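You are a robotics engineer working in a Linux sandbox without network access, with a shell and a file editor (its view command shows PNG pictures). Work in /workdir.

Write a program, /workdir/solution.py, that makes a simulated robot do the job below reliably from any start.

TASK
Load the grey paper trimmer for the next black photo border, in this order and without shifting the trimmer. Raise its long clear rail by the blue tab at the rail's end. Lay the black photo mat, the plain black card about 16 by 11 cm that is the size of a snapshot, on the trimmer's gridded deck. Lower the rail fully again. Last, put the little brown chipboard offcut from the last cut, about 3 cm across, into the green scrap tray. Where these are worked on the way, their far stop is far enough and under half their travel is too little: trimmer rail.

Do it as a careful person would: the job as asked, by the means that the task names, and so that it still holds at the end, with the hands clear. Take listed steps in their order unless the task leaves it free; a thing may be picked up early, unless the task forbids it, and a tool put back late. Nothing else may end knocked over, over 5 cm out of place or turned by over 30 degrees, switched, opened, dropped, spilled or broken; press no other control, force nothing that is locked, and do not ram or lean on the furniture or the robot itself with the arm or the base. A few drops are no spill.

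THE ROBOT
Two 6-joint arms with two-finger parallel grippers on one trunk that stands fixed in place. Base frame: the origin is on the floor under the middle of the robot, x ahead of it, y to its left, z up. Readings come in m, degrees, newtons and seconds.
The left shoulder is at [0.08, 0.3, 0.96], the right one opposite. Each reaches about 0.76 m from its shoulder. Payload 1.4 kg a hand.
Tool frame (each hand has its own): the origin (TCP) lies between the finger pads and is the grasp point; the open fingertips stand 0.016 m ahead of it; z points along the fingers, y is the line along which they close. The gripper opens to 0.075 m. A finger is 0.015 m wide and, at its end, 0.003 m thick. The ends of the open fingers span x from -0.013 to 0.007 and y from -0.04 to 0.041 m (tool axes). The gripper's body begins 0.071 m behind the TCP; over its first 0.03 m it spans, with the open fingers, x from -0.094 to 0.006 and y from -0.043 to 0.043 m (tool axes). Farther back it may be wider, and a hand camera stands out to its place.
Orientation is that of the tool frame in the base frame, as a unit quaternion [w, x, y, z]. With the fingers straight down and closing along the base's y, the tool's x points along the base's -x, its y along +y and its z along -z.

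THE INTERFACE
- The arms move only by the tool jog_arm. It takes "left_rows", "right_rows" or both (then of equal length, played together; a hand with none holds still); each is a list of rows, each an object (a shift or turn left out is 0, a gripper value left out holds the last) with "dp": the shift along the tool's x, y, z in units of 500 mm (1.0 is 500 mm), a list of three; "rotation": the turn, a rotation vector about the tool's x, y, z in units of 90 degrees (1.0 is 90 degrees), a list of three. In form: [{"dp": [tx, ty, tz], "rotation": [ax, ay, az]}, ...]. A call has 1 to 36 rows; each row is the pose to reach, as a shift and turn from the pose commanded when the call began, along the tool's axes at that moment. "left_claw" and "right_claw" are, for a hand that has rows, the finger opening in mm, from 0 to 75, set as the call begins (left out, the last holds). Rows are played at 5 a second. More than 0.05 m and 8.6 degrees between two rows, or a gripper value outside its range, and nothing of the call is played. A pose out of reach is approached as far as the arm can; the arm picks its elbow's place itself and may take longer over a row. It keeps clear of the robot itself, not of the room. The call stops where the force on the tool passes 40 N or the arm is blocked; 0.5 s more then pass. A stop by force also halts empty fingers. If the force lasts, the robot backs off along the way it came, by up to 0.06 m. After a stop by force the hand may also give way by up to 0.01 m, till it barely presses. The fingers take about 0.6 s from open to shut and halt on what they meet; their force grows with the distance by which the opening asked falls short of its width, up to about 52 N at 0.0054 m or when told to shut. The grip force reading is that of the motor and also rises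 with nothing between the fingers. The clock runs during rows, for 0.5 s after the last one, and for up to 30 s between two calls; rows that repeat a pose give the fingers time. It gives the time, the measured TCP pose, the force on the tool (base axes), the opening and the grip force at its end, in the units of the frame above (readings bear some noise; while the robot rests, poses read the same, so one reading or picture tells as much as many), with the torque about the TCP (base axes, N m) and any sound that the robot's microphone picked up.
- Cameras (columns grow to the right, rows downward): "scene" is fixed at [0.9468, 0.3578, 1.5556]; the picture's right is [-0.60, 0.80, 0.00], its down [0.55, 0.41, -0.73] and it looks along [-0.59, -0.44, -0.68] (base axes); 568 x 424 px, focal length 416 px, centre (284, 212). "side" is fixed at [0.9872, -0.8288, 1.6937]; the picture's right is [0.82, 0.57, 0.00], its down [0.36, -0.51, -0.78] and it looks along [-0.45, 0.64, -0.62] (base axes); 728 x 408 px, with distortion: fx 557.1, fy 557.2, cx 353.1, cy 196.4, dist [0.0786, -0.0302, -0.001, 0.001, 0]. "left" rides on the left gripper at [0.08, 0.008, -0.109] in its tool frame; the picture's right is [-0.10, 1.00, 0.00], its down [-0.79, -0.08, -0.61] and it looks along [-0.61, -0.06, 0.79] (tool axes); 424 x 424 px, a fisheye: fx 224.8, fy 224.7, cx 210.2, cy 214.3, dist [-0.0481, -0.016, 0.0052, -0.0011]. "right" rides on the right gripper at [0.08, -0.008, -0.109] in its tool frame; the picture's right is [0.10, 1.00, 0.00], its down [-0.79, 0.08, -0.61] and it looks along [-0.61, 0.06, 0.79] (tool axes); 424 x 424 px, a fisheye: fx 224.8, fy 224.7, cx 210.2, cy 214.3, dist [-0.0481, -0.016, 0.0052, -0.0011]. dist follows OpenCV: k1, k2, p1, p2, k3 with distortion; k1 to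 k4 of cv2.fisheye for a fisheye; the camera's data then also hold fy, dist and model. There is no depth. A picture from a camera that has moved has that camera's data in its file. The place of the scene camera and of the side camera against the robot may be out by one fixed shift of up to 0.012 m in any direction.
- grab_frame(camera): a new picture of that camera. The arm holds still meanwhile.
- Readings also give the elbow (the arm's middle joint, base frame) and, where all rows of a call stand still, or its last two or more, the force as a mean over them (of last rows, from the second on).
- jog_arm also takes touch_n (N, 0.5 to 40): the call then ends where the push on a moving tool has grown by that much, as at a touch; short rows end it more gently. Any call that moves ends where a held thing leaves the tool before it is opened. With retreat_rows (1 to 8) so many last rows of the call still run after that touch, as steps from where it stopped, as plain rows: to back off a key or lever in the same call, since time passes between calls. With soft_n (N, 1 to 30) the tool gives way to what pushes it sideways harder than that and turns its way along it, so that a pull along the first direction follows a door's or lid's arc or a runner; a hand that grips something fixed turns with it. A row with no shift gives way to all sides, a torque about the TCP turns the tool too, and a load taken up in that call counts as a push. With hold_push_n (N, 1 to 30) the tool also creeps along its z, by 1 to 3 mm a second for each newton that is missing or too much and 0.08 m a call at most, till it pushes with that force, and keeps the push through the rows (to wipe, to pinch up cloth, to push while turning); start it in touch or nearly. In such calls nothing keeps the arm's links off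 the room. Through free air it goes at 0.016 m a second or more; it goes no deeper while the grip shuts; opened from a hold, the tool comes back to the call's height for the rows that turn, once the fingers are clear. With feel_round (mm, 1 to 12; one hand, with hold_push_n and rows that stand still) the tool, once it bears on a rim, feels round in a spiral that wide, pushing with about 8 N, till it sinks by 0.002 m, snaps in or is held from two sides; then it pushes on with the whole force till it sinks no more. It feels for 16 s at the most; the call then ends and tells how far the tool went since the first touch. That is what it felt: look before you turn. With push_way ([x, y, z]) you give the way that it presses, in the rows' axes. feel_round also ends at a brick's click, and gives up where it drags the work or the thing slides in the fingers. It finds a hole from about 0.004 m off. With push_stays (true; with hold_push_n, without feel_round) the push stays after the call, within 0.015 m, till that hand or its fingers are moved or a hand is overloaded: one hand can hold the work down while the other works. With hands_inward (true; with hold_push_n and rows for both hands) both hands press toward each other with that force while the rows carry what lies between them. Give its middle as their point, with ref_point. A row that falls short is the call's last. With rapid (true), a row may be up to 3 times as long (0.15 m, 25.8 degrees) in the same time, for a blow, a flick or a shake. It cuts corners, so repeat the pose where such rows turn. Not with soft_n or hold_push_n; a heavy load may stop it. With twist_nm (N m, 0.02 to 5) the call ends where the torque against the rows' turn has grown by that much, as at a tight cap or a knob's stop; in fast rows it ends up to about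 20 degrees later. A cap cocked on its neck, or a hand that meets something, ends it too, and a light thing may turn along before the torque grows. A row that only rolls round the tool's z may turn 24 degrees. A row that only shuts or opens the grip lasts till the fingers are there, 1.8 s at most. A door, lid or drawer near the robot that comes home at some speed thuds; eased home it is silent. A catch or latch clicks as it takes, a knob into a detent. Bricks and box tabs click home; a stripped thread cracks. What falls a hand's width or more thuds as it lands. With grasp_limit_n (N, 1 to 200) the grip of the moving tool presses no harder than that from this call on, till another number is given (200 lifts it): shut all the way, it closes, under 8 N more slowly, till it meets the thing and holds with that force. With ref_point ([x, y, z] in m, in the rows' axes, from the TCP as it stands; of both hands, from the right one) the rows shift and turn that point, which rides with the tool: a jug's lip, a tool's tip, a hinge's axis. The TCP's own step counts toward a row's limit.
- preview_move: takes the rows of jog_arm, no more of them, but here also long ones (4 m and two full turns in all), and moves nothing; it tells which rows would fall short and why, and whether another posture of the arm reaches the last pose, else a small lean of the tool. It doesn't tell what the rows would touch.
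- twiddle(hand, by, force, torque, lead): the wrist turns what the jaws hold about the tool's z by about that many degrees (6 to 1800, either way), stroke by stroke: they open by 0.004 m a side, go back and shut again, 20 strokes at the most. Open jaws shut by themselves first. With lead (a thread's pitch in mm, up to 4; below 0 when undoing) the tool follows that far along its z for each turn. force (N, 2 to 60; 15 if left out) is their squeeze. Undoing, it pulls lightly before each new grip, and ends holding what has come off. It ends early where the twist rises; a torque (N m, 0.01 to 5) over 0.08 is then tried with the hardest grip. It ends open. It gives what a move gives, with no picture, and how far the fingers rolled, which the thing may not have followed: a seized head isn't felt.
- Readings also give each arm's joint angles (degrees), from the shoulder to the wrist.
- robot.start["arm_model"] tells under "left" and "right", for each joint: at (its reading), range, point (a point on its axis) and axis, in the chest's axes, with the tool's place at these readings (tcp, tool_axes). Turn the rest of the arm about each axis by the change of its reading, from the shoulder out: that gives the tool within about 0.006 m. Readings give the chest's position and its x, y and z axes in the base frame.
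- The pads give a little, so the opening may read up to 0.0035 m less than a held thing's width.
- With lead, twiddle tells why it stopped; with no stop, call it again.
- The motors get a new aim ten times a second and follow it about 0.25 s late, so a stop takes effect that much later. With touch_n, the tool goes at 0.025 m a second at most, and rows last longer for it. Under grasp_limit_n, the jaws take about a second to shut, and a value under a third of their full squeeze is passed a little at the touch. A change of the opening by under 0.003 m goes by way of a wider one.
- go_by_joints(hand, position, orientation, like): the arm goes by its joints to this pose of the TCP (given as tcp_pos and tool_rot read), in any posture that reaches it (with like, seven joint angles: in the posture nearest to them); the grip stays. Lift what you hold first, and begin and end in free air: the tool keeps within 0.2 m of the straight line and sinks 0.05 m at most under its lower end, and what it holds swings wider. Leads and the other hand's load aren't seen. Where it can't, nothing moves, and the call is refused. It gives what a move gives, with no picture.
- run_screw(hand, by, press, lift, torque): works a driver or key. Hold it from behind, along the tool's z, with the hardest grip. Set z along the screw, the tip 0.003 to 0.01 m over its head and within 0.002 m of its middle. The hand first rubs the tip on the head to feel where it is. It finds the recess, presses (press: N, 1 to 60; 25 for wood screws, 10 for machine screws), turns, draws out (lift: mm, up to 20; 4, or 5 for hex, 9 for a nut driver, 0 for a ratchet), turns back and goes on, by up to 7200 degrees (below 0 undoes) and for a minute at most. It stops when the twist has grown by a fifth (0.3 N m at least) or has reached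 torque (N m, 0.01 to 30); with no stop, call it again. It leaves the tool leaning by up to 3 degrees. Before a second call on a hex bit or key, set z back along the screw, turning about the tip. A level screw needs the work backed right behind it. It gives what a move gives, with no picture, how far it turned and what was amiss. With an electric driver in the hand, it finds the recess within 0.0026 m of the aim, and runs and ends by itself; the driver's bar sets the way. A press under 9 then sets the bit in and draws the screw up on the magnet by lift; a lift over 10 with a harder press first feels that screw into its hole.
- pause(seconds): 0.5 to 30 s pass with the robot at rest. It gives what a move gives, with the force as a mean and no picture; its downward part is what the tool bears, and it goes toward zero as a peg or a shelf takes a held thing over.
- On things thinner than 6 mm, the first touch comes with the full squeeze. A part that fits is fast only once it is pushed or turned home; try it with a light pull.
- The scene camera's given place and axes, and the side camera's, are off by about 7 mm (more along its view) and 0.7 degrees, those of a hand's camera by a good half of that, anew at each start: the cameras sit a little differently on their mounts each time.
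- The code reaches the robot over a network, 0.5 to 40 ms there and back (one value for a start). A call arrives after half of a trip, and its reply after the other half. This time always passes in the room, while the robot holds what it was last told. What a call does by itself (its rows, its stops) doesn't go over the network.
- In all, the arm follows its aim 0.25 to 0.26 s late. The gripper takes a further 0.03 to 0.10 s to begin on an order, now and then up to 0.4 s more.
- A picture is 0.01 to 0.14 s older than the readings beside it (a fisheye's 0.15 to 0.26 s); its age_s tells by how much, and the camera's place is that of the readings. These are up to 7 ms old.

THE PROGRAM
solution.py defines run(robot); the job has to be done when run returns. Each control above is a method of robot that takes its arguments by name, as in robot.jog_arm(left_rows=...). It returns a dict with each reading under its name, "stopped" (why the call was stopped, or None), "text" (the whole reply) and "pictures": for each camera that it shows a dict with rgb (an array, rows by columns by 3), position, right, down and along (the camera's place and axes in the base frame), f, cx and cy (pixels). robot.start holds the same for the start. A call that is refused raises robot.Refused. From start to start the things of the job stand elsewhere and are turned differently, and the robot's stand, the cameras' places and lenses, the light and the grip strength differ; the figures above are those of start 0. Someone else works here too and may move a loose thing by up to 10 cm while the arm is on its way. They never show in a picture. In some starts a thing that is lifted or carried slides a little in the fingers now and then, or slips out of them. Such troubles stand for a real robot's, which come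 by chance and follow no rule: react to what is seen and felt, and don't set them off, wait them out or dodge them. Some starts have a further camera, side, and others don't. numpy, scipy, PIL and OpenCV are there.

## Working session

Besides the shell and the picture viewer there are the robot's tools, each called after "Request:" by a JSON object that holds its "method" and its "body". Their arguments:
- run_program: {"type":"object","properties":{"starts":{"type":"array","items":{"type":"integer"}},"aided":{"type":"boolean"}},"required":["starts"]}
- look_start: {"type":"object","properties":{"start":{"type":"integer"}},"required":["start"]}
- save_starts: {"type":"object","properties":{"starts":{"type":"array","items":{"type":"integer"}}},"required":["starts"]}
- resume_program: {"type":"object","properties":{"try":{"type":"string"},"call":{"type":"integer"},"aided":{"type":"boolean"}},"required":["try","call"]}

Start 0 reads:
t: 0.0
left_tcp_pos: [0.3983, 0.2995, 0.8859]
left_tool_rot: [0.004, 0.005, 1.0, 0.004]
left_force: [0.7, 0.1, 0.7]
left_ft_torque: [-0.01, -0.03, 0.03]
left_grip_width: 0.0749
left_grip_force: 0.0
left_joint angles: [0.3, 26.5, 0.0, 93.2, 59.8, 90.4, -0.2]
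left_elbow: [0.1981, 0.2989, 1.196]
right_tcp_pos: [0.3978, -0.3004, 0.8847]
right_tool_rot: [0.002, -0.001, 1.0, 0.003]
right_force: [-0.3, 0.3, 0.1]
right_ft_torque: [0.04, -0.03, -0.01]
right_grip_width: 0.0749
right_grip_force: 0.0
right_joint angles: [-0.2, 26.7, 0.0, 93.3, 59.7, 89.6, -0.3]
right_elbow: [0.1988, -0.3, 1.196]
chest position: [-0.0001, -0.0001, 0.9598]
chest axes: [[1.0, 0.0, 0.0], [0.0, 1.0, 0.0], [0.0, 0.0, 1.0]]
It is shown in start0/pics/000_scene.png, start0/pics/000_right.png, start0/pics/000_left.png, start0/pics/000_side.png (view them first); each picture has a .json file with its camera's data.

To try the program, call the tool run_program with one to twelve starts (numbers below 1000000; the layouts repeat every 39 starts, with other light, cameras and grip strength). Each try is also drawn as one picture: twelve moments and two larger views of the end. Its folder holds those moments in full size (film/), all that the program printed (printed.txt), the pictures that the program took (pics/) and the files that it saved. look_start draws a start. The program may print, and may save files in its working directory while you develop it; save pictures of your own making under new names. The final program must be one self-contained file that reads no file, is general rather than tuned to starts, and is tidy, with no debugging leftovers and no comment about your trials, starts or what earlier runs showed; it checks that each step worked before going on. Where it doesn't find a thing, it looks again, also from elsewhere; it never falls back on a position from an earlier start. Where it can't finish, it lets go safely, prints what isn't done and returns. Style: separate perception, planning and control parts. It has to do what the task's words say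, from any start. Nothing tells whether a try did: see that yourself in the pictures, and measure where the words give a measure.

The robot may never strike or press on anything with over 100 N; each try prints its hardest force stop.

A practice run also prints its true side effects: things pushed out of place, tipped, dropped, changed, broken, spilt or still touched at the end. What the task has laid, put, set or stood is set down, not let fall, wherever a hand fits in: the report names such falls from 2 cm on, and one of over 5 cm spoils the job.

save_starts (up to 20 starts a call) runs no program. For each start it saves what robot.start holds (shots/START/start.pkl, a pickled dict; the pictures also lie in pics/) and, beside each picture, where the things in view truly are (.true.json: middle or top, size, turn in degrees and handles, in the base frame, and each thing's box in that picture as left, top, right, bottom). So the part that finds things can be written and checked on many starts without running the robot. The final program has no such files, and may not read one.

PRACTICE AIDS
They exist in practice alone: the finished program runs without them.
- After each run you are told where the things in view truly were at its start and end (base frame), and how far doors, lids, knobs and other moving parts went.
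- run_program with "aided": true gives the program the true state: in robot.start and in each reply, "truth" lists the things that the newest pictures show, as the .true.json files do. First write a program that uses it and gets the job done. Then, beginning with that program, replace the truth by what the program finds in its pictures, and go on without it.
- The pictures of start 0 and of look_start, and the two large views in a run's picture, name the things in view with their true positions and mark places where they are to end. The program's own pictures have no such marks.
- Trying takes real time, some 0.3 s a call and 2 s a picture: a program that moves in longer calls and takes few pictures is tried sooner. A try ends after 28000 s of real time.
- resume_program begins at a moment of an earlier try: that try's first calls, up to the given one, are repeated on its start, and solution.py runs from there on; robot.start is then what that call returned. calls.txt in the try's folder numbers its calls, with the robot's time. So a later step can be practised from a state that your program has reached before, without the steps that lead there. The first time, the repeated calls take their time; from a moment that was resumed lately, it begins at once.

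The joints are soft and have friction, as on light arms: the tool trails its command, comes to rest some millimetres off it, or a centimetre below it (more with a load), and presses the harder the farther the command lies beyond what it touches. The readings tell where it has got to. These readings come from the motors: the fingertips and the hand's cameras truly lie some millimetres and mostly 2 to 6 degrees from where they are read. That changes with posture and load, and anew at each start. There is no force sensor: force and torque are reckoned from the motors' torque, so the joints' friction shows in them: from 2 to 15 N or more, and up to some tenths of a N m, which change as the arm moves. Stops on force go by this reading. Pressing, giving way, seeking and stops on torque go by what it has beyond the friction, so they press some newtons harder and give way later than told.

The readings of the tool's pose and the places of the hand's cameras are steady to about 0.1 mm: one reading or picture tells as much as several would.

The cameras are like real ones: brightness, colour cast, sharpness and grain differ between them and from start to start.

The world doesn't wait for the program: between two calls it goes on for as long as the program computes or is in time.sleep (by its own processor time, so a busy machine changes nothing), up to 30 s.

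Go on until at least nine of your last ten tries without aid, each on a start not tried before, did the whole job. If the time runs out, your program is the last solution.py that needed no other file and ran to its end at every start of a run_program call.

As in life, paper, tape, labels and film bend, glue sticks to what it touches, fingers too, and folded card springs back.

```bash
cd /workdir; ls -laR . | head -60; for f in start0/pics/*.json; do echo $f; cat $f; echo; done; nproc; free -g; python3 -c "import cv2, scipy, numpy; print(cv2.__version__, scipy.__version__, numpy.__version__)"; python3 --version; pip list 2>/dev/null
```

```text
.:
total 16
drwxr-xr-x  4 agent agent 4096 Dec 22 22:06 .
drwxr-xr-x 22 root  root  4096 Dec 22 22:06 ..
drwxr-xr-x  2 agent agent 4096 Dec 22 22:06 pics
drwxr-xr-x  3 agent agent 4096 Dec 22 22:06 start0

./pics:
total 8
drwxr-xr-x 2 agent agent 4096 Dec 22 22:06 .
drwxr-xr-x 4 agent agent 4096 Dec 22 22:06 ..

./start0:
total 12
drwxr-xr-x 3 agent agent 4096 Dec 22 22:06 .
drwxr-xr-x 4 agent agent 4096 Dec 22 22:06 ..
drwxr-xr-x 2 agent agent 4096 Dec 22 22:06 pics

./start0/pics:
total 1376
drwxr-xr-x 2 agent agent   4096 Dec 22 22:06 .
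drwxr-xr-x 3 agent agent   4096 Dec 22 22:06 ..
-rw-r--r-- 1 agent agent    274 Jan  1  1970 000_left.json
-rw-r--r-- 1 agent agent 269322 Jan  1  1970 000_left.png
-rw-r--r-- 1 agent agent    273 Jan  1  1970 000_right.json
-rw-r--r-- 1 agent agent 281460 Jan  1  1970 000_right.png
-rw-r--r-- 1 agent agent    197 Jan  1  1970 000_scene.json
-rw-r--r-- 1 agent agent 396465 Jan  1  1970 000_scene.png
-rw-r--r-- 1 agent agent    274 Jan  1  1970 000_side.json
-rw-r--r-- 1 agent agent 433458 Jan  1  1970 000_side.png
start0/pics/000_left.json
{"position": [0.3166, 0.3081, 0.9955], "right": [0.107, 0.9943, 0.0059], "down": [0.7813, -0.0878, 0.618], "along": [0.6149, -0.0615, -0.7862], "f": 224.8, "cx": 210.2, "cy": 214.3, "fy": 224.7, "dist": [-0.0481, -0.016, 0.0052, -0.0011], "model": "fisheye", "age_s": 0.212}
start0/pics/000_right.json
{"position": [0.3171, -0.3097, 0.9938], "right": [-0.1003, 0.995, 0.0042], "down": [0.7843, 0.0765, 0.6157], "along": [0.6123, 0.065, -0.788], "f": 224.8, "cx": 210.2, "cy": 214.3, "fy": 224.7, "dist": [-0.0481, -0.016, 0.0052, -0.0011], "model": "fisheye", "age_s": 0.196}
start0/pics/000_scene.json
{"position": [0.9468, 0.3578, 1.5556], "right": [-0.5971, 0.8022, 0.0], "down": [0.547, 0.4072, -0.7314], "along": [-0.5867, -0.4367, -0.6819], "f": 416.5, "cx": 284.0, "cy": 212.0, "age_s": 0.111}
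start0/pics/000_side.json
{"position": [0.9872, -0.8288, 1.6937], "right": [0.8192, 0.5735, 0.0], "down": [0.3558, -0.5083, -0.7843], "along": [-0.4497, 0.6425, -0.6204], "f": 557.1, "cx": 353.1, "cy": 196.4, "fy": 557.2, "dist": [0.0786, -0.0302, -0.001, 0.001, 0], "model": "radial", "age_s": 0.09}
2
               total        used        free      shared  buff/cache   available
Mem:               3           0           3           0           0           3
Swap:              0           0           0
4.12.0 1.16.1 2.3.5
Python 3.13.15
```

View /workdir/start0/pics/000_scene.png

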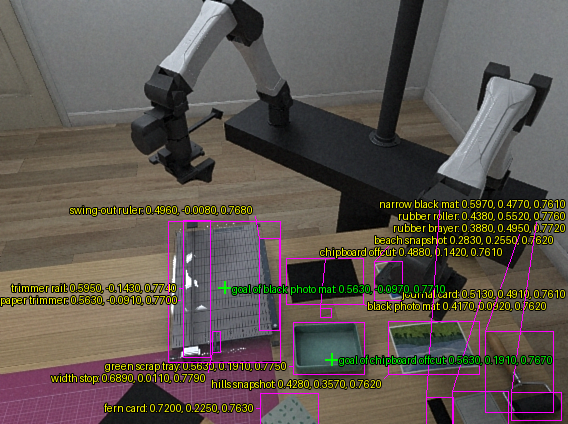

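View /workdir/start0/pics/000_right.png

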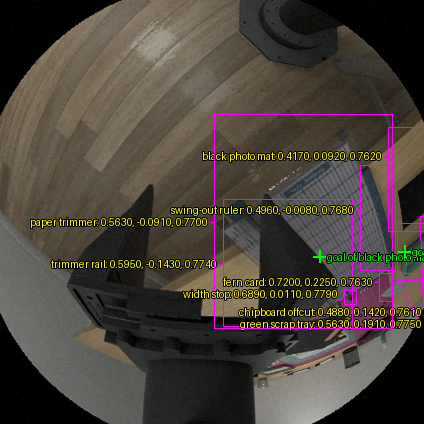

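View /workdir/start0/pics/000_left.png

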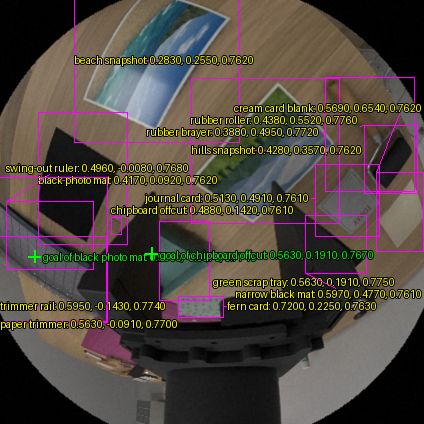

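View /workdir/start0/pics/000_side.png

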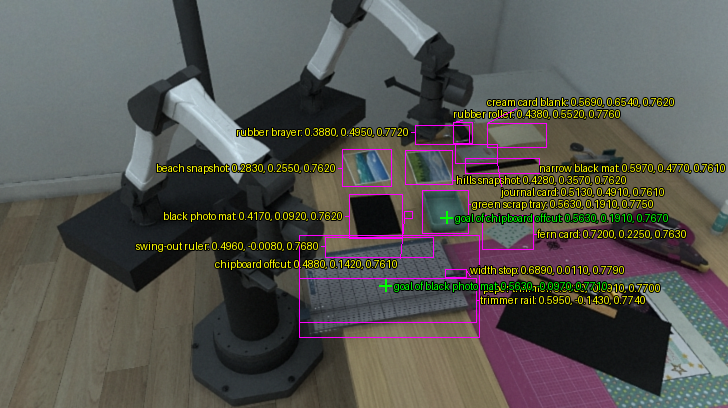

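Request:
{"method": "save_starts", "body": {"starts": [0,1,2,3,4,5,6,7,8,9,10,11,12,13,14,15,16,17,18,19]}}

```text
shots/0: start.pkl, pics/000_scene.true.json, pics/000_right.true.json, pics/000_left.true.json, pics/000_side.true.json
shots/1: start.pkl, pics/000_scene.true.json, pics/000_right.true.json, pics/000_left.true.json, pics/000_side.true.json
shots/2: start.pkl, pics/000_scene.true.json, pics/000_right.true.json, pics/000_left.true.json, pics/000_side.true.json
shots/3: start.pkl, pics/000_scene.true.json, pics/000_right.true.json, pics/000_left.true.json, pics/000_side.true.json
shots/4: start.pkl, pics/000_scene.true.json, pics/000_right.true.json, pics/000_left.true.json, pics/000_side.true.json
shots/5: start.pkl, pics/000_scene.true.json, pics/000_right.true.json, pics/000_left.true.json, pics/000_side.true.json
shots/6: start.pkl, pics/000_scene.true.json, pics/000_right.true.json, pics/000_left.true.json, pics/000_side.true.json
shots/7: start.pkl, pics/000_scene.true.json, pics/000_right.true.json, pics/000_left.true.json, pics/000_side.true.json
shots/8: start.pkl, pics/000_scene.true.json, pics/000_right.true.json, pics/000_left.true.json, pics/000_side.true.json
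shots/9: start.pkl, pics/000_scene.true.json, pics/000_right.true.json, pics/000_left.true.json, pics/000_side.true.json
shots/10: start.pkl, pics/000_scene.true.json, pics/000_right.true.json, pics/000_left.true.json, pics/000_side.true.json
shots/11: start.pkl, pics/000_scene.true.json, pics/000_right.true.json, pics/000_left.true.json, pics/000_side.true.json
shots/12: start.pkl, pics/000_scene.true.json, pics/000_right.true.json, pics/000_left.true.json, pics/000_side.true.json
shots/13: start.pkl, pics/000_scene.true.json, pics/000_right.true.json, pics/000_left.true.json, pics/000_side.true.json
shots/14: start.pkl, pics/000_scene.true.json, pics/000_right.true.json, pics/000_left.true.json, pics/000_side.true.json
shots/15: start.pkl, pics/000_scene.true.json, pics/000_right.true.json, pics/000_left.true.json, pics/000_side.true.json
shots/16: start.pkl, pics/000_scene.true.json, pics/000_right.true.json, pics/000_left.true.json, pics/000_side.true.json
shots/17: start.pkl, pics/000_scene.true.json, pics/000_right.true.json, pics/000_left.true.json, pics/000_side.true.json
shots/18: start.pkl, pics/000_scene.true.json, pics/000_right.true.json, pics/000_left.true.json, pics/000_side.true.json
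shots/19: start.pkl, pics/000_scene.true.json, pics/000_right.true.json, pics/000_left.true.json, pics/000_side.true.json
```

```bash
cd /workdir; ls -R shots/0; cat shots/0/pics/000_scene.true.json; echo; python3 -c "
import pickle
d=pickle.load(open('shots/0/start.pkl','rb'))
for k,v in d.items():
    if k=='pictures':
        for c,p in v.items(): print(c,{a:(b.shape if hasattr(b,'shape') else b) for a,b in p.items()})
    else: print(k,v)
"
```

```text
shots/0:
pics
start.pkl

shots/0/pics:
000_left.json
000_left.png
000_left.true.json
000_right.json
000_right.png
000_right.true.json
000_scene.json
000_scene.png
000_scene.true.json
000_side.json
000_side.png
000_side.true.json
{"time_s": 0.0, "things": [{"name": "trimmer rail", "centre": [0.595, -0.143, 0.774], "handles": [[0.473, -0.272, 0.774]], "moves": "turns", "axis": [-0.71, 0.71, 0.0], "pivot": [0.732, -0.011, 0.782], "now": -0.0, "shut_open": [0.0, 100.0], "box": [183, 220, 210, 357]}, {"name": "black photo mat", "centre": [0.417, 0.092, 0.762], "corners": [[0.403, 0.188, 0.76], [0.323, 0.113, 0.76], [0.432, -0.004, 0.76], [0.512, 0.071, 0.76]], "top_z": 0.764, "own_corners": [[0.323, 0.113, 0.76], [0.432, -0.004, 0.76], [0.512, 0.071, 0.76], [0.403, 0.188, 0.76]], "lies_open": 1.0, "box": [286, 258, 363, 304]}, {"name": "trimmer deck", "top": [0.563, -0.097, 0.771], "size": [0.19, 0.31], "yaw": -45.0}, {"name": "chipboard offcut", "centre": [0.488, 0.142, 0.761], "size": [0.026, 0.015, 0.002], "yaw": -38.0, "tilt": 0, "foot_top_z": [0.76, 0.761], "box": [320, 308, 331, 317]}, {"name": "green scrap tray", "centre": [0.563, 0.191, 0.775], "size": [0.13, 0.09, 0.03], "yaw": -51.0, "tilt": 0, "foot_top_z": [0.76, 0.79], "box": [293, 322, 364, 374]}, {"name": "hills snapshot", "centre": [0.428, 0.357, 0.762], "corners":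 [[0.415, 0.448, 0.76], [0.339, 0.379, 0.76], [0.441, 0.267, 0.76], [0.516, 0.335, 0.76]], "top_z": 0.764, "own_corners": [[0.339, 0.379, 0.76], [0.441, 0.267, 0.76], [0.516, 0.335, 0.76], [0.415, 0.448, 0.76]], "lies_open": 1.0, "box": [388, 321, 479, 374]}, {"name": "beach snapshot", "centre": [0.283, 0.255, 0.762], "corners": [[0.374, 0.243, 0.76], [0.259, 0.343, 0.761], [0.192, 0.266, 0.76], [0.307, 0.166, 0.76]], "top_z": 0.764, "own_corners": [[0.192, 0.266, 0.76], [0.307, 0.166, 0.76], [0.374, 0.243, 0.76], [0.259, 0.343, 0.761]], "lies_open": 1.0, "box": [374, 261, 402, 300]}, {"name": "rubber brayer", "centre": [0.388, 0.495, 0.772], "size": [0.093, 0.151, 0.024], "yaw": -42.0, "tilt": 0, "foot_top_z": [0.76, 0.784], "box": [485, 331, 553, 412]}, {"name": "journal card", "centre": [0.513, 0.491, 0.761], "corners": [[0.575, 0.504, 0.76], [0.519, 0.555, 0.76], [0.45, 0.479, 0.76], [0.506, 0.428, 0.76]], "top_z": 0.763, "own_corners": [[0.45, 0.479, 0.76], [0.506, 0.428, 0.76], [0.575, 0.504, 0.76], [0.519, 0.555, 0.76]], "lies_open": 1.0, "box": [452, 391, 508, 424]}, {"name": "rubber roller", "centre": [0.438, 0.552, 0.776], "moves": "turns", "axis": [0.74, -0.67, 0.0], "pivot": [0.438, 0.552, 0.776], "now": -0.1, "shut_open": [0.0, 360.0], "box": [511, 392, 561, 420]}, {"name": "paper trimmer", "centre": [0.563, -0.091, 0.77], "size": [0.22, 0.363, 0.023], "yaw": -45.0, "tilt": 1, "foot_top_z": [0.754, 0.786], "box": [168, 221, 280, 362]}, {"name": "narrow black mat", "centre": [0.597, 0.477, 0.761], "corners": [[0.68, 0.544, 0.76], [0.659, 0.564, 0.76], [0.515, 0.41, 0.76], [0.536, 0.391, 0.76]], "top_z": 0.762, "own_corners": [[0.515, 0.41, 0.76], [0.536, 0.391, 0.76], [0.68, 0.544, 0.76], [0.659, 0.564, 0.76]], "lies_open": 1.0, "box": [426, 397, 453, 424]},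 {"name": "swing-out ruler", "centre": [0.496, -0.008, 0.768], "handles": [[0.452, -0.05, 0.766]], "moves": "turns", "axis": [0.02, 0.02, -1.0], "pivot": [0.584, 0.079, 0.771], "now": 0.0, "shut_open": [0.0, 90.0], "box": [259, 238, 279, 330]}, {"name": "fern card", "centre": [0.72, 0.225, 0.763], "corners": [[0.77, 0.264, 0.762], [0.697, 0.284, 0.76], [0.671, 0.185, 0.76], [0.744, 0.166, 0.763]], "top_z": 0.764, "own_corners": [[0.671, 0.185, 0.76], [0.744, 0.166, 0.763], [0.77, 0.264, 0.762], [0.697, 0.284, 0.76]], "lies_open": 1.0, "box": [260, 393, 318, 424]}, {"name": "cream card blank", "centre": [0.569, 0.654, 0.762], "corners": [[0.658, 0.672, 0.76], [0.581, 0.744, 0.76], [0.48, 0.636, 0.76], [0.557, 0.564, 0.76]], "top_z": 0.764, "own_corners": [[0.557, 0.564, 0.76], [0.658, 0.672, 0.76], [0.581, 0.744, 0.76], [0.48, 0.636, 0.76]], "lies_open": 1.0}, {"name": "width stop", "centre": [0.689, 0.011, 0.779], "handles": [[0.696, 0.017, 0.785]], "moves": "slides", "axis": [-0.71, 0.71, 0.0], "now": 0.0, "shut_open": [0.0, 0.09], "box": [212, 331, 220, 352]}]}
stopped None
text t: 0.0
left_tcp_pos: [0.3983, 0.2995, 0.8859]
left_tool_rot: [0.004, 0.005, 1.0, 0.004]
left_force: [0.7, 0.1, 0.7]
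left_ft_torque: [-0.01, -0.03, 0.03]
left_grip_width: 0.0749
left_grip_force: 0.0
left_joint angles: [0.3, 26.5, 0.0, 93.2, 59.8, 90.4, -0.2]
left_elbow: [0.1981, 0.2989, 1.196]
right_tcp_pos: [0.3978, -0.3004, 0.8847]
right_tool_rot: [0.002, -0.001, 1.0, 0.003]
right_force: [-0.3, 0.3, 0.1]
right_ft_torque: [0.04, -0.03, -0.01]
right_grip_width: 0.0749
right_grip_force: 0.0
right_joint angles: [-0.2, 26.7, 0.0, 93.3, 59.7, 89.6, -0.3]
right_elbow: [0.1988, -0.3, 1.196]
chest position: [-0.0001, -0.0001, 0.9598]
chest axes: [[1.0, 0.0, 0.0], [0.0, 1.0, 0.0], [0.0, 0.0, 1.0]]
t 0.0
left_tcp_pos [0.3983, 0.2995, 0.8859]
left_tool_rot [0.004, 0.005, 1.0, 0.004]
left_force [0.7, 0.1, 0.7]
left_ft_torque [-0.01, -0.03, 0.03]
left_grip_width 0.0749
left_grip_force 0.0
left_joint angles [0.3, 26.5, 0.0, 93.2, 59.8, 90.4, -0.2]
left_elbow [0.1981, 0.2989, 1.196]
right_tcp_pos [0.3978, -0.3004, 0.8847]
right_tool_rot [0.002, -0.001, 1.0, 0.003]
right_force [-0.3, 0.3, 0.1]
right_ft_torque [0.04, -0.03, -0.01]
right_grip_width 0.0749
right_grip_force 0.0
right_joint angles [-0.2, 26.7, 0.0, 93.3, 59.7, 89.6, -0.3]
right_elbow [0.1988, -0.3, 1.196]
chest position [-0.0001, -0.0001, 0.9598]
chest axes [[1.0, 0.0, 0.0], [0.0, 1.0, 0.0], [0.0, 0.0, 1.0]]
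scene {'position': (3,), 'right': (3,), 'down': (3,), 'along': (3,), 'f': 416.5, 'cx': 284.0, 'cy': 212.0, 'age_s': 0.111, 'rgb': (424, 568, 3)}
right {'position': (3,), 'right': (3,), 'down': (3,), 'along': (3,), 'f': 224.8, 'cx': 210.2, 'cy': 214.3, 'fy': 224.7, 'dist': (4,), 'model': 'fisheye', 'age_s': 0.196, 'rgb': (424, 424, 3)}
left {'position': (3,), 'right': (3,), 'down': (3,), 'along': (3,), 'f': 224.8, 'cx': 210.2, 'cy': 214.3, 'fy': 224.7, 'dist': (4,), 'model': 'fisheye', 'age_s': 0.212, 'rgb': (424, 424, 3)}
side {'position': (3,), 'right': (3,), 'down': (3,), 'along': (3,), 'f': 557.1, 'cx': 353.1, 'cy': 196.4, 'fy': 557.2, 'dist': (5,), 'model': 'radial', 'age_s': 0.09, 'rgb': (408, 728, 3)}
arm_model {'left': {'at': [0.33, 26.54, 0.0, 93.22, 59.78, 90.43, -0.24], 'range': [[-148.0, 173.0], [-88.0, 118.0], [0.0, 0.0], [2.0, 175.0], [-88.0, 88.0], [2.0, 178.0], [-118.0, 118.0]], 'point': [[0.06, 0.3, -0.0409], [0.08, 0.2999, 0.0], [0.08, 0.2999, 0.0], [0.198, 0.2992, 0.2362], [0.4404, 0.2978, 0.1666], [0.4805, 0.2976, 0.0929], [0.4413, 0.2981, 0.0573]], 'axis': [[0.0, 0.0, -1.0], [0.0058, 1.0, 0.0], [0.0, 0.0, 0.0], [0.0058, 1.0, 0.0], [0.0058, 1.0, 0.0], [1.0, -0.0058, 0.0079], [-0.0079, -0.0075, 0.9999]], 'slides': [False, False, False, False, False, False, False], 'tcp': [0.3983, 0.2995, -0.074], 'tool_axes': [[-0.9999, 0.0099, -0.0078], [0.0099, 0.9999, 0.0075], [0.0079, 0.0075, -0.9999]]}, 'right': {'at': [-0.2, 26.73, 0.0, 93.29, 59.74, 89.6, -0.33], 'range': [[-148.0, 173.0], [-88.0, 118.0], [0.0, 0.0], [2.0, 175.0], [-88.0, 88.0], [2.0, 178.0], [-118.0, 118.0]], 'point': [[0.06, -0.3, -0.0409], [0.08, -0.3, 0.0], [0.08, -0.3, 0.0], [0.1987, -0.3005, 0.2358], [0.4409, -0.3013, 0.1652], [0.4807, -0.3015, 0.0913], [0.4414, -0.3011, 0.0559]], 'axis': [[0.0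, 0.0, 1.0], [0.0035, 1.0, 0.0], [0.0, 0.0, 0.0], [0.0035, 1.0, 0.0], [0.0035, 1.0, 0.0], [-1.0, 0.0035, -0.0043], [0.0043, 0.007, -1.0]], 'slides': [False, False, False, False, False, False, False], 'tcp': [0.3979, -0.3003, -0.0753], 'tool_axes': [[-1.0, -0.0022, -0.0043], [-0.0023, 1.0, 0.007], [0.0043, 0.007, -1.0]]}}
```

```bash
cd /workdir; mkdir -p tmp; cat > tmp/mont.py <<'E'
import cv2, numpy as np, sys, pickle
def mont(ims, cols, out, scale=1):
    h=max(i.shape[0] for i in ims); w=max(i.shape[1] for i in ims)
    rows=(len(ims)+cols-1)//cols
    M=np.zeros((rows*h,cols*w,3),np.uint8)
    for k,i in enumerate(ims):
        M[(k//cols)*h:(k//cols)*h+i.shape[0],(k%cols)*w:(k%cols)*w+i.shape[1]]=i
    if scale!=1: M=cv2.resize(M,None,fx=scale,fy=scale,interpolation=cv2.INTER_AREA if scale<1 else cv2.INTER_CUBIC)
    cv2.imwrite(out,M)
if __name__=='__main__':
    for g in range(0,20,6):
        ims=[]
        for s in range(g,min(g+6,20)):
            d=pickle.load(open(f'shots/{s}/start.pkl','rb'))
            im=d['pictures']['scene']['rgb'][:,:,::-1].copy()
            cv2.putText(im,str(s),(5,25),0,0.9,(0,255,255),2)
            ims.append(im)
        mont(ims,3,f'tmp/scene_{g}.png')
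E
python3 tmp/mont.py; python3 - <<'E'
import json,pickle,glob,numpy as np
for s in range(20):
    T={}
    for f in glob.glob(f'/workdir/shots/{s}/pics/*.true.json'):
        for t in json.load(open(f))['things']: T[t['name']]=t
    d=pickle.load(open(f'/workdir/shots/{s}/start.pkl','rb'))
    print(s, list(d['pictures']), d['pictures']['scene']['position'], d['pictures']['scene']['rgb'].shape, d['pictures']['scene']['f'], d['chest position'], d['left_tcp_pos'])
    for n in ['paper trimmer','trimmer rail','black photo mat','chipboard offcut','green scrap tray']:
        t=T.get(n)
        print('   ',n, t and {k:v for k,v in t.items() if k in('centre','size','yaw','handles','pivot','tilt','foot_top_z','top_z')})
    print('   ',[n for n in T])
E
```

```text
0 ['scene', 'right', 'left', 'side'] [0.9468 0.3578 1.5556] (424, 568, 3) 416.5 [-0.0001, -0.0001, 0.9598] [0.3983, 0.2995, 0.8859]
    paper trimmer {'centre': [0.563, -0.091, 0.77], 'size': [0.22, 0.363, 0.023], 'yaw': -45.0, 'tilt': 1, 'foot_top_z': [0.754, 0.786]}
    trimmer rail {'centre': [0.595, -0.143, 0.774], 'handles': [[0.473, -0.272, 0.774]], 'pivot': [0.732, -0.011, 0.782]}
    black photo mat {'centre': [0.417, 0.092, 0.762], 'top_z': 0.764}
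    chipboard offcut {'centre': [0.488, 0.142, 0.761], 'size': [0.026, 0.015, 0.002], 'yaw': -38.0, 'tilt': 0, 'foot_top_z': [0.76, 0.761]}
    green scrap tray {'centre': [0.563, 0.191, 0.775], 'size': [0.13, 0.09, 0.03], 'yaw': -51.0, 'tilt': 0, 'foot_top_z': [0.76, 0.79]}
    ['trimmer rail', 'black photo mat', 'trimmer deck', 'chipboard offcut', 'green scrap tray', 'hills snapshot', 'beach snapshot', 'rubber brayer', 'journal card', 'rubber roller', 'paper trimmer', 'narrow black mat', 'swing-out ruler', 'fern card', 'cream card blank', 'width stop']
1 ['scene', 'right', 'left', 'side'] [ 0.9542 -0.3933  1.5342] (424, 568, 3) 565.5 [-0.0001, -0.0, 0.96] [0.3935, 0.3021, 0.8921]
    paper trimmer {'centre': [0.528, 0.015, 0.77], 'size': [0.22, 0.363, 0.023], 'yaw': -45.0, 'tilt': 1, 'foot_top_z': [0.754, 0.786]}
    trimmer rail {'centre': [0.56, -0.037, 0.774], 'handles': [[0.438, -0.166, 0.774]], 'pivot': [0.696, 0.095, 0.782]}
    black photo mat {'centre': [0.382, 0.198, 0.762], 'top_z': 0.764}
    chipboard offcut {'centre': [0.324, 0.291, 0.761], 'size': [0.026, 0.015, 0.002], 'yaw': -91.0, 'tilt': 0, 'foot_top_z': [0.76, 0.761]}
    green scrap tray {'centre': [0.536, 0.392, 0.775], 'size': [0.13, 0.09, 0.03], 'yaw': -139.0, 'tilt': 0, 'foot_top_z': [0.76, 0.79]}
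    ['trimmer rail', 'black photo mat', 'trimmer deck', 'chipboard offcut', 'green scrap tray', 'beach snapshot', 'hills snapshot', 'swing-out ruler', 'rubber brayer', 'fern card', 'journal card', 'width stop', 'paper trimmer', 'narrow black mat', 'rubber roller', 'black feather die-cut']
2 ['scene', 'right', 'left', 'side'] [1.0842 0.2992 1.5455] (424, 568, 3) 427.1 [0.0, -0.0001, 0.96] [0.3989, 0.2986, 0.8849]
    paper trimmer {'centre': [0.528, -0.055, 0.77], 'size': [0.22, 0.363, 0.023], 'yaw': -45.0, 'tilt': 1, 'foot_top_z': [0.754, 0.786]}
    trimmer rail {'centre': [0.56, -0.108, 0.774], 'handles': [[0.438, -0.237, 0.774]], 'pivot': [0.696, 0.024, 0.782]}
    black photo mat {'centre': [0.382, 0.127, 0.762], 'top_z': 0.764}
    chipboard offcut {'centre': [0.464, 0.249, 0.761], 'size': [0.026, 0.015, 0.002], 'yaw': 11.0, 'tilt': 0, 'foot_top_z': [0.76, 0.761]}
    green scrap tray {'centre': [0.552, 0.361, 0.775], 'size': [0.13, 0.09, 0.03], 'yaw': -128.0, 'tilt': 0, 'foot_top_z': [0.76, 0.79]}
    ['trimmer rail', 'black photo mat', 'trimmer deck', 'chipboard offcut', 'green scrap tray', 'hills snapshot', 'beach snapshot', 'rubber brayer', 'journal card', 'paper trimmer', 'narrow black mat', 'swing-out ruler', 'rubber roller', 'fern card', 'width stop', 'black feather die-cut']
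3 ['scene', 'right', 'left', 'side'] [ 0.8851 -0.1921  1.6737] (424, 568, 3) 535.1 [-0.0001, 0.0001, 0.9599] [0.397, 0.3011, 0.8855]
    paper trimmer {'centre': [0.528, 0.015, 0.77], 'size': [0.22, 0.363, 0.023], 'yaw': -45.0, 'tilt': 1, 'foot_top_z': [0.754, 0.786]}
    trimmer rail {'centre': [0.56, -0.037, 0.774], 'handles': [[0.438, -0.166, 0.774]], 'pivot': [0.696, 0.095, 0.782]}
    black photo mat {'centre': [0.382, 0.198, 0.762], 'top_z': 0.764}
    chipboard offcut {'centre': [0.5, 0.254, 0.761], 'size': [0.026, 0.015, 0.002], 'yaw': -124.0, 'tilt': 0, 'foot_top_z': [0.76, 0.761]}
    green scrap tray {'centre': [0.491, 0.357, 0.775], 'size': [0.13, 0.09, 0.03], 'yaw': 39.0, 'tilt': 0, 'foot_top_z': [0.76, 0.79]}
    ['trimmer rail', 'black photo mat', 'trimmer deck', 'chipboard offcut', 'green scrap tray', 'beach snapshot', 'hills snapshot', 'swing-out ruler', 'rubber brayer', 'fern card', 'journal card', 'width stop', 'paper trimmer', 'narrow black mat', 'rubber roller', 'black feather die-cut']
4 ['scene', 'right', 'left', 'side'] [1.1129 0.2497 1.5301] (424, 568, 3) 425.6 [-0.0001, -0.0001, 0.96] [0.3949, 0.2965, 0.8885]
    paper trimmer {'centre': [0.528, -0.055, 0.77], 'size': [0.22, 0.363, 0.023], 'yaw': -45.0, 'tilt': 1, 'foot_top_z': [0.754, 0.786]}
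    trimmer rail {'centre': [0.56, -0.108, 0.774], 'handles': [[0.438, -0.237, 0.774]], 'pivot': [0.696, 0.024, 0.782]}
    black photo mat {'centre': [0.382, 0.127, 0.762], 'top_z': 0.764}
    chipboard offcut {'centre': [0.482, 0.194, 0.761], 'size': [0.026, 0.015, 0.002], 'yaw': -113.0, 'tilt': 0, 'foot_top_z': [0.76, 0.761]}
    green scrap tray {'centre': [0.57, 0.344, 0.775], 'size': [0.13, 0.09, 0.03], 'yaw': 164.0, 'tilt': 0, 'foot_top_z': [0.76, 0.79]}
    ['trimmer rail', 'black photo mat', 'trimmer deck', 'chipboard offcut', 'green scrap tray', 'hills snapshot', 'beach snapshot', 'rubber brayer', 'journal card', 'paper trimmer', 'narrow black mat', 'swing-out ruler', 'rubber roller', 'fern card', 'width stop', 'black feather die-cut']
5 ['scene', 'right', 'left', 'side'] [ 0.8577 -0.2108  1.6937] (424, 568, 3) 545.7 [-0.0001, -0.0001, 0.9601] [0.3974, 0.2973, 0.8857]
    paper trimmer {'centre': [0.528, 0.015, 0.77], 'size': [0.22, 0.363, 0.023], 'yaw': -45.0, 'tilt': 1, 'foot_top_z': [0.754, 0.786]}
    trimmer rail {'centre': [0.56, -0.037, 0.774], 'handles': [[0.438, -0.166, 0.774]], 'pivot': [0.696, 0.095, 0.782]}
    black photo mat {'centre': [0.382, 0.198, 0.762], 'top_z': 0.764}
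    chipboard offcut {'centre': [0.562, 0.254, 0.761], 'size': [0.026, 0.015, 0.002], 'yaw': 161.0, 'tilt': 0, 'foot_top_z': [0.76, 0.761]}
    green scrap tray {'centre': [0.502, 0.358, 0.775], 'size': [0.13, 0.09, 0.03], 'yaw': 41.0, 'tilt': 0, 'foot_top_z': [0.76, 0.79]}
    ['trimmer rail', 'black photo mat', 'trimmer deck', 'chipboard offcut', 'green scrap tray', 'beach snapshot', 'hills snapshot', 'swing-out ruler', 'fern card', 'rubber brayer', 'width stop', 'journal card', 'paper trimmer', 'narrow black mat', 'rubber roller', 'black feather die-cut']
6 ['scene', 'right', 'left', 'side'] [1.3106 0.2865 1.8808] (424, 568, 3) 582.5 [-0.0001, -0.0001, 0.96] [0.3973, 0.3002, 0.8858]
    paper trimmer {'centre': [0.462, 0.384, 0.77], 'size': [0.22, 0.363, 0.023], 'yaw': 0.0, 'tilt': 1, 'foot_top_z': [0.754, 0.786]}
    trimmer rail {'centre': [0.522, 0.37, 0.774], 'handles': [[0.527, 0.193, 0.774]], 'pivot': [0.525, 0.559, 0.782]}
    black photo mat {'centre': [0.23, 0.41, 0.762], 'top_z': 0.764}
    chipboard offcut {'centre': [0.146, 0.483, 0.761], 'size': [0.026, 0.015, 0.002], 'yaw': 60.0, 'tilt': 0, 'foot_top_z': [0.76, 0.761]}
    green scrap tray {'centre': [0.202, 0.605, 0.775], 'size': [0.13, 0.09, 0.03], 'yaw': -68.0, 'tilt': 0, 'foot_top_z': [0.76, 0.79]}
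    ['trimmer rail', 'black photo mat', 'trimmer deck', 'chipboard offcut', 'green scrap tray', 'swing-out ruler', 'paper trimmer', 'width stop', 'beach snapshot', 'fern card']
7 ['scene', 'right', 'left', 'side'] [0.9604 0.4569 1.4656] (424, 568, 3) 414.8 [-0.0, 0.0002, 0.9601] [0.3973, 0.2992, 0.8841]
    paper trimmer {'centre': [0.528, 0.015, 0.77], 'size': [0.22, 0.363, 0.023], 'yaw': -45.0, 'tilt': 1, 'foot_top_z': [0.754, 0.786]}
    trimmer rail {'centre': [0.56, -0.037, 0.774], 'handles': [[0.438, -0.166, 0.774]], 'pivot': [0.696, 0.095, 0.782]}
    black photo mat {'centre': [0.382, 0.198, 0.762], 'top_z': 0.764}
    chipboard offcut {'centre': [0.455, 0.262, 0.761], 'size': [0.026, 0.015, 0.002], 'yaw': 104.0, 'tilt': 0, 'foot_top_z': [0.76, 0.761]}
    green scrap tray {'centre': [0.512, 0.296, 0.775], 'size': [0.13, 0.09, 0.03], 'yaw': 135.0, 'tilt': 0, 'foot_top_z': [0.76, 0.79]}
    ['trimmer rail', 'black photo mat', 'trimmer deck', 'chipboard offcut', 'green scrap tray', 'beach snapshot', 'hills snapshot', 'swing-out ruler', 'rubber brayer', 'fern card', 'width stop', 'journal card', 'paper trimmer', 'narrow black mat', 'rubber roller', 'black feather die-cut']
8 ['scene', 'right', 'left', 'side'] [ 1.0076 -0.1203  1.6276] (424, 568, 3) 477.8 [0.0, -0.0001, 0.96] [0.3965, 0.2997, 0.885]
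    paper trimmer {'centre': [0.598, 0.015, 0.77], 'size': [0.22, 0.363, 0.023], 'yaw': -45.0, 'tilt': 1, 'foot_top_z': [0.754, 0.786]}
    trimmer rail {'centre': [0.631, -0.037, 0.774], 'handles': [[0.509, -0.166, 0.774]], 'pivot': [0.767, 0.095, 0.782]}
    black photo mat {'centre': [0.453, 0.198, 0.762], 'top_z': 0.764}
    chipboard offcut {'centre': [0.616, 0.282, 0.761], 'size': [0.026, 0.015, 0.002], 'yaw': -5.0, 'tilt': 0, 'foot_top_z': [0.76, 0.761]}
    green scrap tray {'centre': [0.556, 0.346, 0.775], 'size': [0.13, 0.09, 0.03], 'yaw': 39.0, 'tilt': 0, 'foot_top_z': [0.76, 0.79]}
    ['trimmer rail', 'black photo mat', 'trimmer deck', 'chipboard offcut', 'green scrap tray', 'beach snapshot', 'hills snapshot', 'swing-out ruler', 'rubber brayer', 'journal card', 'paper trimmer', 'fern card', 'rubber roller', 'narrow black mat', 'width stop']
9 ['scene', 'right', 'left', 'side'] [ 1.047  -0.2748  1.516 ] (424, 568, 3) 480.7 [0.0, -0.0, 0.9601] [0.3978, 0.2972, 0.8859]
    paper trimmer {'centre': [0.598, 0.015, 0.77], 'size': [0.22, 0.363, 0.023], 'yaw': -45.0, 'tilt': 1, 'foot_top_z': [0.754, 0.786]}
    trimmer rail {'centre': [0.631, -0.037, 0.774], 'handles': [[0.509, -0.166, 0.774]], 'pivot': [0.767, 0.095, 0.782]}
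    black photo mat {'centre': [0.453, 0.198, 0.762], 'top_z': 0.764}
    chipboard offcut {'centre': [0.616, 0.253, 0.761], 'size': [0.026, 0.015, 0.002], 'yaw': 113.0, 'tilt': 0, 'foot_top_z': [0.76, 0.761]}
    green scrap tray {'centre': [0.566, 0.345, 0.775], 'size': [0.13, 0.09, 0.03], 'yaw': 36.0, 'tilt': 0, 'foot_top_z': [0.76, 0.79]}
    ['trimmer rail', 'black photo mat', 'trimmer deck', 'chipboard offcut', 'green scrap tray', 'beach snapshot', 'hills snapshot', 'swing-out ruler', 'rubber brayer', 'journal card', 'paper trimmer', 'fern card', 'rubber roller', 'width stop', 'narrow black mat', 'black feather die-cut']
10 ['scene', 'right', 'left', 'side'] [0.9427 0.2359 1.7521] (424, 568, 3) 474.0 [-0.0, -0.0001, 0.96] [0.3967, 0.2983, 0.8856]
    paper trimmer {'centre': [0.563, 0.051, 0.77], 'size': [0.22, 0.363, 0.023], 'yaw': -45.0, 'tilt': 1, 'foot_top_z': [0.754, 0.786]}
    trimmer rail {'centre': [0.595, -0.002, 0.774], 'handles': [[0.473, -0.13, 0.774]], 'pivot': [0.732, 0.13, 0.782]}
    black photo mat {'centre': [0.417, 0.233, 0.762], 'top_z': 0.764}
    chipboard offcut {'centre': [0.457, 0.356, 0.761], 'size': [0.026, 0.015, 0.002], 'yaw': -125.0, 'tilt': 0, 'foot_top_z': [0.76, 0.761]}
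    green scrap tray {'centre': [0.557, 0.451, 0.775], 'size': [0.13, 0.09, 0.03], 'yaw': 46.0, 'tilt': 0, 'foot_top_z': [0.76, 0.79]}
    ['trimmer rail', 'black photo mat', 'trimmer deck', 'chipboard offcut', 'green scrap tray', 'beach snapshot', 'swing-out ruler', 'hills snapshot', 'paper trimmer', 'rubber brayer', 'width stop', 'fern card', 'journal card', 'narrow black mat', 'rubber roller', 'black feather die-cut']
11 ['scene', 'right', 'left', 'side'] [ 0.7293 -0.6289  1.44  ] (424, 568, 3) 522.9 [0.0, 0.0001, 0.9599] [0.3992, 0.3006, 0.8859]
    paper trimmer {'centre': [0.563, -0.02, 0.77], 'size': [0.22, 0.363, 0.023], 'yaw': -45.0, 'tilt': 1, 'foot_top_z': [0.754, 0.786]}
    trimmer rail {'centre': [0.595, -0.072, 0.774], 'handles': [[0.473, -0.201, 0.774]], 'pivot': [0.732, 0.06, 0.782]}
    black photo mat {'centre': [0.417, 0.163, 0.762], 'top_z': 0.764}
    chipboard offcut {'centre': [0.446, 0.273, 0.761], 'size': [0.026, 0.015, 0.002], 'yaw': -53.0, 'tilt': 0, 'foot_top_z': [0.76, 0.761]}
    green scrap tray {'centre': [0.574, 0.27, 0.775], 'size': [0.13, 0.09, 0.03], 'yaw': -45.0, 'tilt': 0, 'foot_top_z': [0.76, 0.79]}
    ['trimmer rail', 'black photo mat', 'trimmer deck', 'chipboard offcut', 'green scrap tray', 'beach snapshot', 'hills snapshot', 'rubber brayer', 'swing-out ruler', 'journal card', 'narrow black mat', 'rubber roller', 'fern card', 'paper trimmer', 'width stop', 'black feather die-cut']
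12 ['scene', 'right', 'left', 'side'] [ 0.947  -0.3786  1.5897] (424, 568, 3) 572.6 [0.0001, -0.0002, 0.9598] [0.3977, 0.2972, 0.8854]
    paper trimmer {'centre': [0.563, -0.02, 0.77], 'size': [0.22, 0.363, 0.023], 'yaw': -45.0, 'tilt': 1, 'foot_top_z': [0.754, 0.786]}
    trimmer rail {'centre': [0.595, -0.072, 0.774], 'handles': [[0.473, -0.201, 0.774]], 'pivot': [0.732, 0.06, 0.782]}
    black photo mat {'centre': [0.417, 0.163, 0.762], 'top_z': 0.764}
    chipboard offcut {'centre': [0.541, 0.221, 0.761], 'size': [0.026, 0.015, 0.002], 'yaw': -9.0, 'tilt': 0, 'foot_top_z': [0.76, 0.761]}
    green scrap tray {'centre': [0.591, 0.356, 0.775], 'size': [0.13, 0.09, 0.03], 'yaw': -112.0, 'tilt': 0, 'foot_top_z': [0.76, 0.79]}
    ['trimmer rail', 'black photo mat', 'trimmer deck', 'chipboard offcut', 'green scrap tray', 'beach snapshot', 'hills snapshot', 'rubber brayer', 'swing-out ruler', 'journal card', 'paper trimmer', 'narrow black mat', 'fern card', 'rubber roller', 'width stop', 'black feather die-cut']
13 ['scene', 'right', 'left', 'side'] [ 0.8909 -0.2255  1.6942] (424, 568, 3) 554.9 [-0.0, -0.0001, 0.96] [0.3983, 0.3008, 0.8855]
    paper trimmer {'centre': [0.598, 0.015, 0.77], 'size': [0.22, 0.363, 0.023], 'yaw': -45.0, 'tilt': 1, 'foot_top_z': [0.754, 0.786]}
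    trimmer rail {'centre': [0.631, -0.037, 0.774], 'handles': [[0.509, -0.166, 0.774]], 'pivot': [0.767, 0.095, 0.782]}
    black photo mat {'centre': [0.453, 0.198, 0.762], 'top_z': 0.764}
    chipboard offcut {'centre': [0.65, 0.259, 0.761], 'size': [0.026, 0.015, 0.002], 'yaw': 72.0, 'tilt': 0, 'foot_top_z': [0.76, 0.761]}
    green scrap tray {'centre': [0.601, 0.356, 0.775], 'size': [0.13, 0.09, 0.03], 'yaw': 138.0, 'tilt': 0, 'foot_top_z': [0.76, 0.79]}
    ['trimmer rail', 'black photo mat', 'trimmer deck', 'chipboard offcut', 'green scrap tray', 'beach snapshot', 'hills snapshot', 'swing-out ruler', 'rubber brayer', 'journal card', 'paper trimmer', 'fern card', 'rubber roller', 'narrow black mat', 'width stop', 'black feather die-cut']
14 ['scene', 'right', 'left', 'side'] [ 1.0642 -0.0652  1.6196] (424, 568, 3) 471.9 [0.0002, 0.0001, 0.9601] [0.3984, 0.2972, 0.8855]
    paper trimmer {'centre': [0.563, -0.02, 0.77], 'size': [0.22, 0.363, 0.023], 'yaw': -45.0, 'tilt': 1, 'foot_top_z': [0.754, 0.786]}
    trimmer rail {'centre': [0.595, -0.072, 0.774], 'handles': [[0.473, -0.201, 0.774]], 'pivot': [0.732, 0.06, 0.782]}
    black photo mat {'centre': [0.417, 0.163, 0.762], 'top_z': 0.764}
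    chipboard offcut {'centre': [0.549, 0.239, 0.761], 'size': [0.026, 0.015, 0.002], 'yaw': 163.0, 'tilt': 0, 'foot_top_z': [0.76, 0.761]}
    green scrap tray {'centre': [0.581, 0.353, 0.775], 'size': [0.13, 0.09, 0.03], 'yaw': 104.0, 'tilt': 0, 'foot_top_z': [0.76, 0.79]}
    ['trimmer rail', 'black photo mat', 'trimmer deck', 'chipboard offcut', 'green scrap tray', 'beach snapshot', 'hills snapshot', 'rubber brayer', 'swing-out ruler', 'journal card', 'paper trimmer', 'narrow black mat', 'fern card', 'rubber roller', 'width stop', 'black feather die-cut']
15 ['scene', 'right', 'left', 'side'] [1.1252 0.2123 1.5062] (424, 568, 3) 582.5 [0.0, 0.0001, 0.9599] [0.1891, 0.6272, 0.8826]
    paper trimmer {'centre': [0.412, 0.434, 0.77], 'size': [0.22, 0.363, 0.023], 'yaw': 0.0, 'tilt': 1, 'foot_top_z': [0.754, 0.786]}
    trimmer rail {'centre': [0.472, 0.42, 0.774], 'handles': [[0.477, 0.243, 0.774]], 'pivot': [0.475, 0.609, 0.782]}
    black photo mat {'centre': [0.18, 0.46, 0.762], 'top_z': 0.764}
    chipboard offcut {'centre': [0.034, 0.555, 0.761], 'size': [0.026, 0.015, 0.002], 'yaw': -35.0, 'tilt': 0, 'foot_top_z': [0.76, 0.761]}
    green scrap tray {'centre': [0.182, 0.654, 0.775], 'size': [0.13, 0.09, 0.03], 'yaw': 174.0, 'tilt': 0, 'foot_top_z': [0.76, 0.79]}
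    ['trimmer rail', 'black photo mat', 'trimmer deck', 'chipboard offcut', 'green scrap tray', 'fern card', 'hills snapshot', 'swing-out ruler', 'width stop', 'black feather die-cut', 'beach snapshot', 'narrow black mat', 'black compass die-cut', 'black wheel die-cut', 'paper trimmer', 'black arrow die-cut']
16 ['scene', 'right', 'left', 'side'] [ 0.7464 -0.4694  1.6328] (424, 568, 3) 582.5 [0.0001, -0.0001, 0.9601] [0.3983, 0.3026, 0.8856]
    paper trimmer {'centre': [0.563, 0.051, 0.77], 'size': [0.22, 0.363, 0.023], 'yaw': -45.0, 'tilt': 1, 'foot_top_z': [0.754, 0.786]}
    trimmer rail {'centre': [0.595, -0.002, 0.774], 'handles': [[0.473, -0.13, 0.774]], 'pivot': [0.732, 0.13, 0.782]}
    black photo mat {'centre': [0.417, 0.233, 0.762], 'top_z': 0.764}
    chipboard offcut {'centre': [0.533, 0.333, 0.761], 'size': [0.026, 0.015, 0.002], 'yaw': 44.0, 'tilt': 0, 'foot_top_z': [0.76, 0.761]}
    green scrap tray {'centre': [0.604, 0.447, 0.775], 'size': [0.13, 0.09, 0.03], 'yaw': -65.0, 'tilt': 0, 'foot_top_z': [0.76, 0.79]}
    ['trimmer rail', 'black photo mat', 'trimmer deck', 'chipboard offcut', 'green scrap tray', 'beach snapshot', 'swing-out ruler', 'hills snapshot', 'paper trimmer', 'rubber brayer', 'width stop', 'fern card', 'journal card', 'narrow black mat', 'rubber roller', 'black feather die-cut']
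17 ['scene', 'right', 'left', 'side'] [1.0734 0.3833 1.5397] (424, 568, 3) 421.2 [0.0002, 0.0001, 0.9598] [0.398, 0.2975, 0.8859]
    paper trimmer {'centre': [0.598, 0.015, 0.77], 'size': [0.22, 0.363, 0.023], 'yaw': -45.0, 'tilt': 1, 'foot_top_z': [0.754, 0.786]}
    trimmer rail {'centre': [0.631, -0.037, 0.774], 'handles': [[0.509, -0.166, 0.774]], 'pivot': [0.767, 0.095, 0.782]}
    black photo mat {'centre': [0.453, 0.198, 0.762], 'top_z': 0.764}
    chipboard offcut {'centre': [0.543, 0.246, 0.761], 'size': [0.026, 0.015, 0.002], 'yaw': -171.0, 'tilt': 0, 'foot_top_z': [0.76, 0.761]}
    green scrap tray {'centre': [0.578, 0.363, 0.775], 'size': [0.13, 0.09, 0.03], 'yaw': 47.0, 'tilt': 0, 'foot_top_z': [0.76, 0.79]}
    ['trimmer rail', 'black photo mat', 'trimmer deck', 'chipboard offcut', 'green scrap tray', 'beach snapshot', 'hills snapshot', 'swing-out ruler', 'rubber brayer', 'journal card', 'paper trimmer', 'fern card', 'rubber roller', 'width stop', 'narrow black mat', 'black feather die-cut']
18 ['scene', 'right', 'left', 'side'] [ 1.1076 -0.1062  1.4825] (424, 568, 3) 441.4 [-0.0002, -0.0, 0.9601] [0.3976, 0.3004, 0.8852]
    paper trimmer {'centre': [0.528, -0.055, 0.77], 'size': [0.22, 0.363, 0.023], 'yaw': -45.0, 'tilt': 1, 'foot_top_z': [0.754, 0.786]}
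    trimmer rail {'centre': [0.56, -0.108, 0.774], 'handles': [[0.438, -0.237, 0.774]], 'pivot': [0.696, 0.024, 0.782]}
    black photo mat {'centre': [0.382, 0.127, 0.762], 'top_z': 0.764}
    chipboard offcut {'centre': [0.465, 0.204, 0.761], 'size': [0.026, 0.015, 0.002], 'yaw': -30.0, 'tilt': 0, 'foot_top_z': [0.76, 0.761]}
    green scrap tray {'centre': [0.522, 0.3, 0.775], 'size': [0.13, 0.09, 0.03], 'yaw': 87.0, 'tilt': 0, 'foot_top_z': [0.76, 0.79]}
    ['trimmer rail', 'black photo mat', 'trimmer deck', 'chipboard offcut', 'green scrap tray', 'hills snapshot', 'beach snapshot', 'rubber brayer', 'journal card', 'narrow black mat', 'paper trimmer', 'swing-out ruler', 'rubber roller', 'fern card', 'width stop', 'black feather die-cut']
19 ['scene', 'right', 'left', 'side'] [1.0861 0.3754 1.5863] (424, 568, 3) 419.1 [-0.0, -0.0003, 0.96] [0.3946, 0.3011, 0.8897]
    paper trimmer {'centre': [0.598, 0.015, 0.77], 'size': [0.22, 0.363, 0.023], 'yaw': -45.0, 'tilt': 1, 'foot_top_z': [0.754, 0.786]}
    trimmer rail {'centre': [0.631, -0.037, 0.774], 'handles': [[0.509, -0.166, 0.774]], 'pivot': [0.767, 0.095, 0.782]}
    black photo mat {'centre': [0.453, 0.198, 0.762], 'top_z': 0.764}
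    chipboard offcut {'centre': [0.525, 0.243, 0.761], 'size': [0.026, 0.015, 0.002], 'yaw': 113.0, 'tilt': 0, 'foot_top_z': [0.76, 0.761]}
    green scrap tray {'centre': [0.597, 0.404, 0.775], 'size': [0.13, 0.09, 0.03], 'yaw': -125.0, 'tilt': 0, 'foot_top_z': [0.76, 0.79]}
    ['trimmer rail', 'black photo mat', 'trimmer deck', 'chipboard offcut', 'green scrap tray', 'beach snapshot', 'hills snapshot', 'swing-out ruler', 'rubber brayer', 'journal card', 'paper trimmer', 'rubber roller', 'fern card', 'narrow black mat', 'width stop']
```

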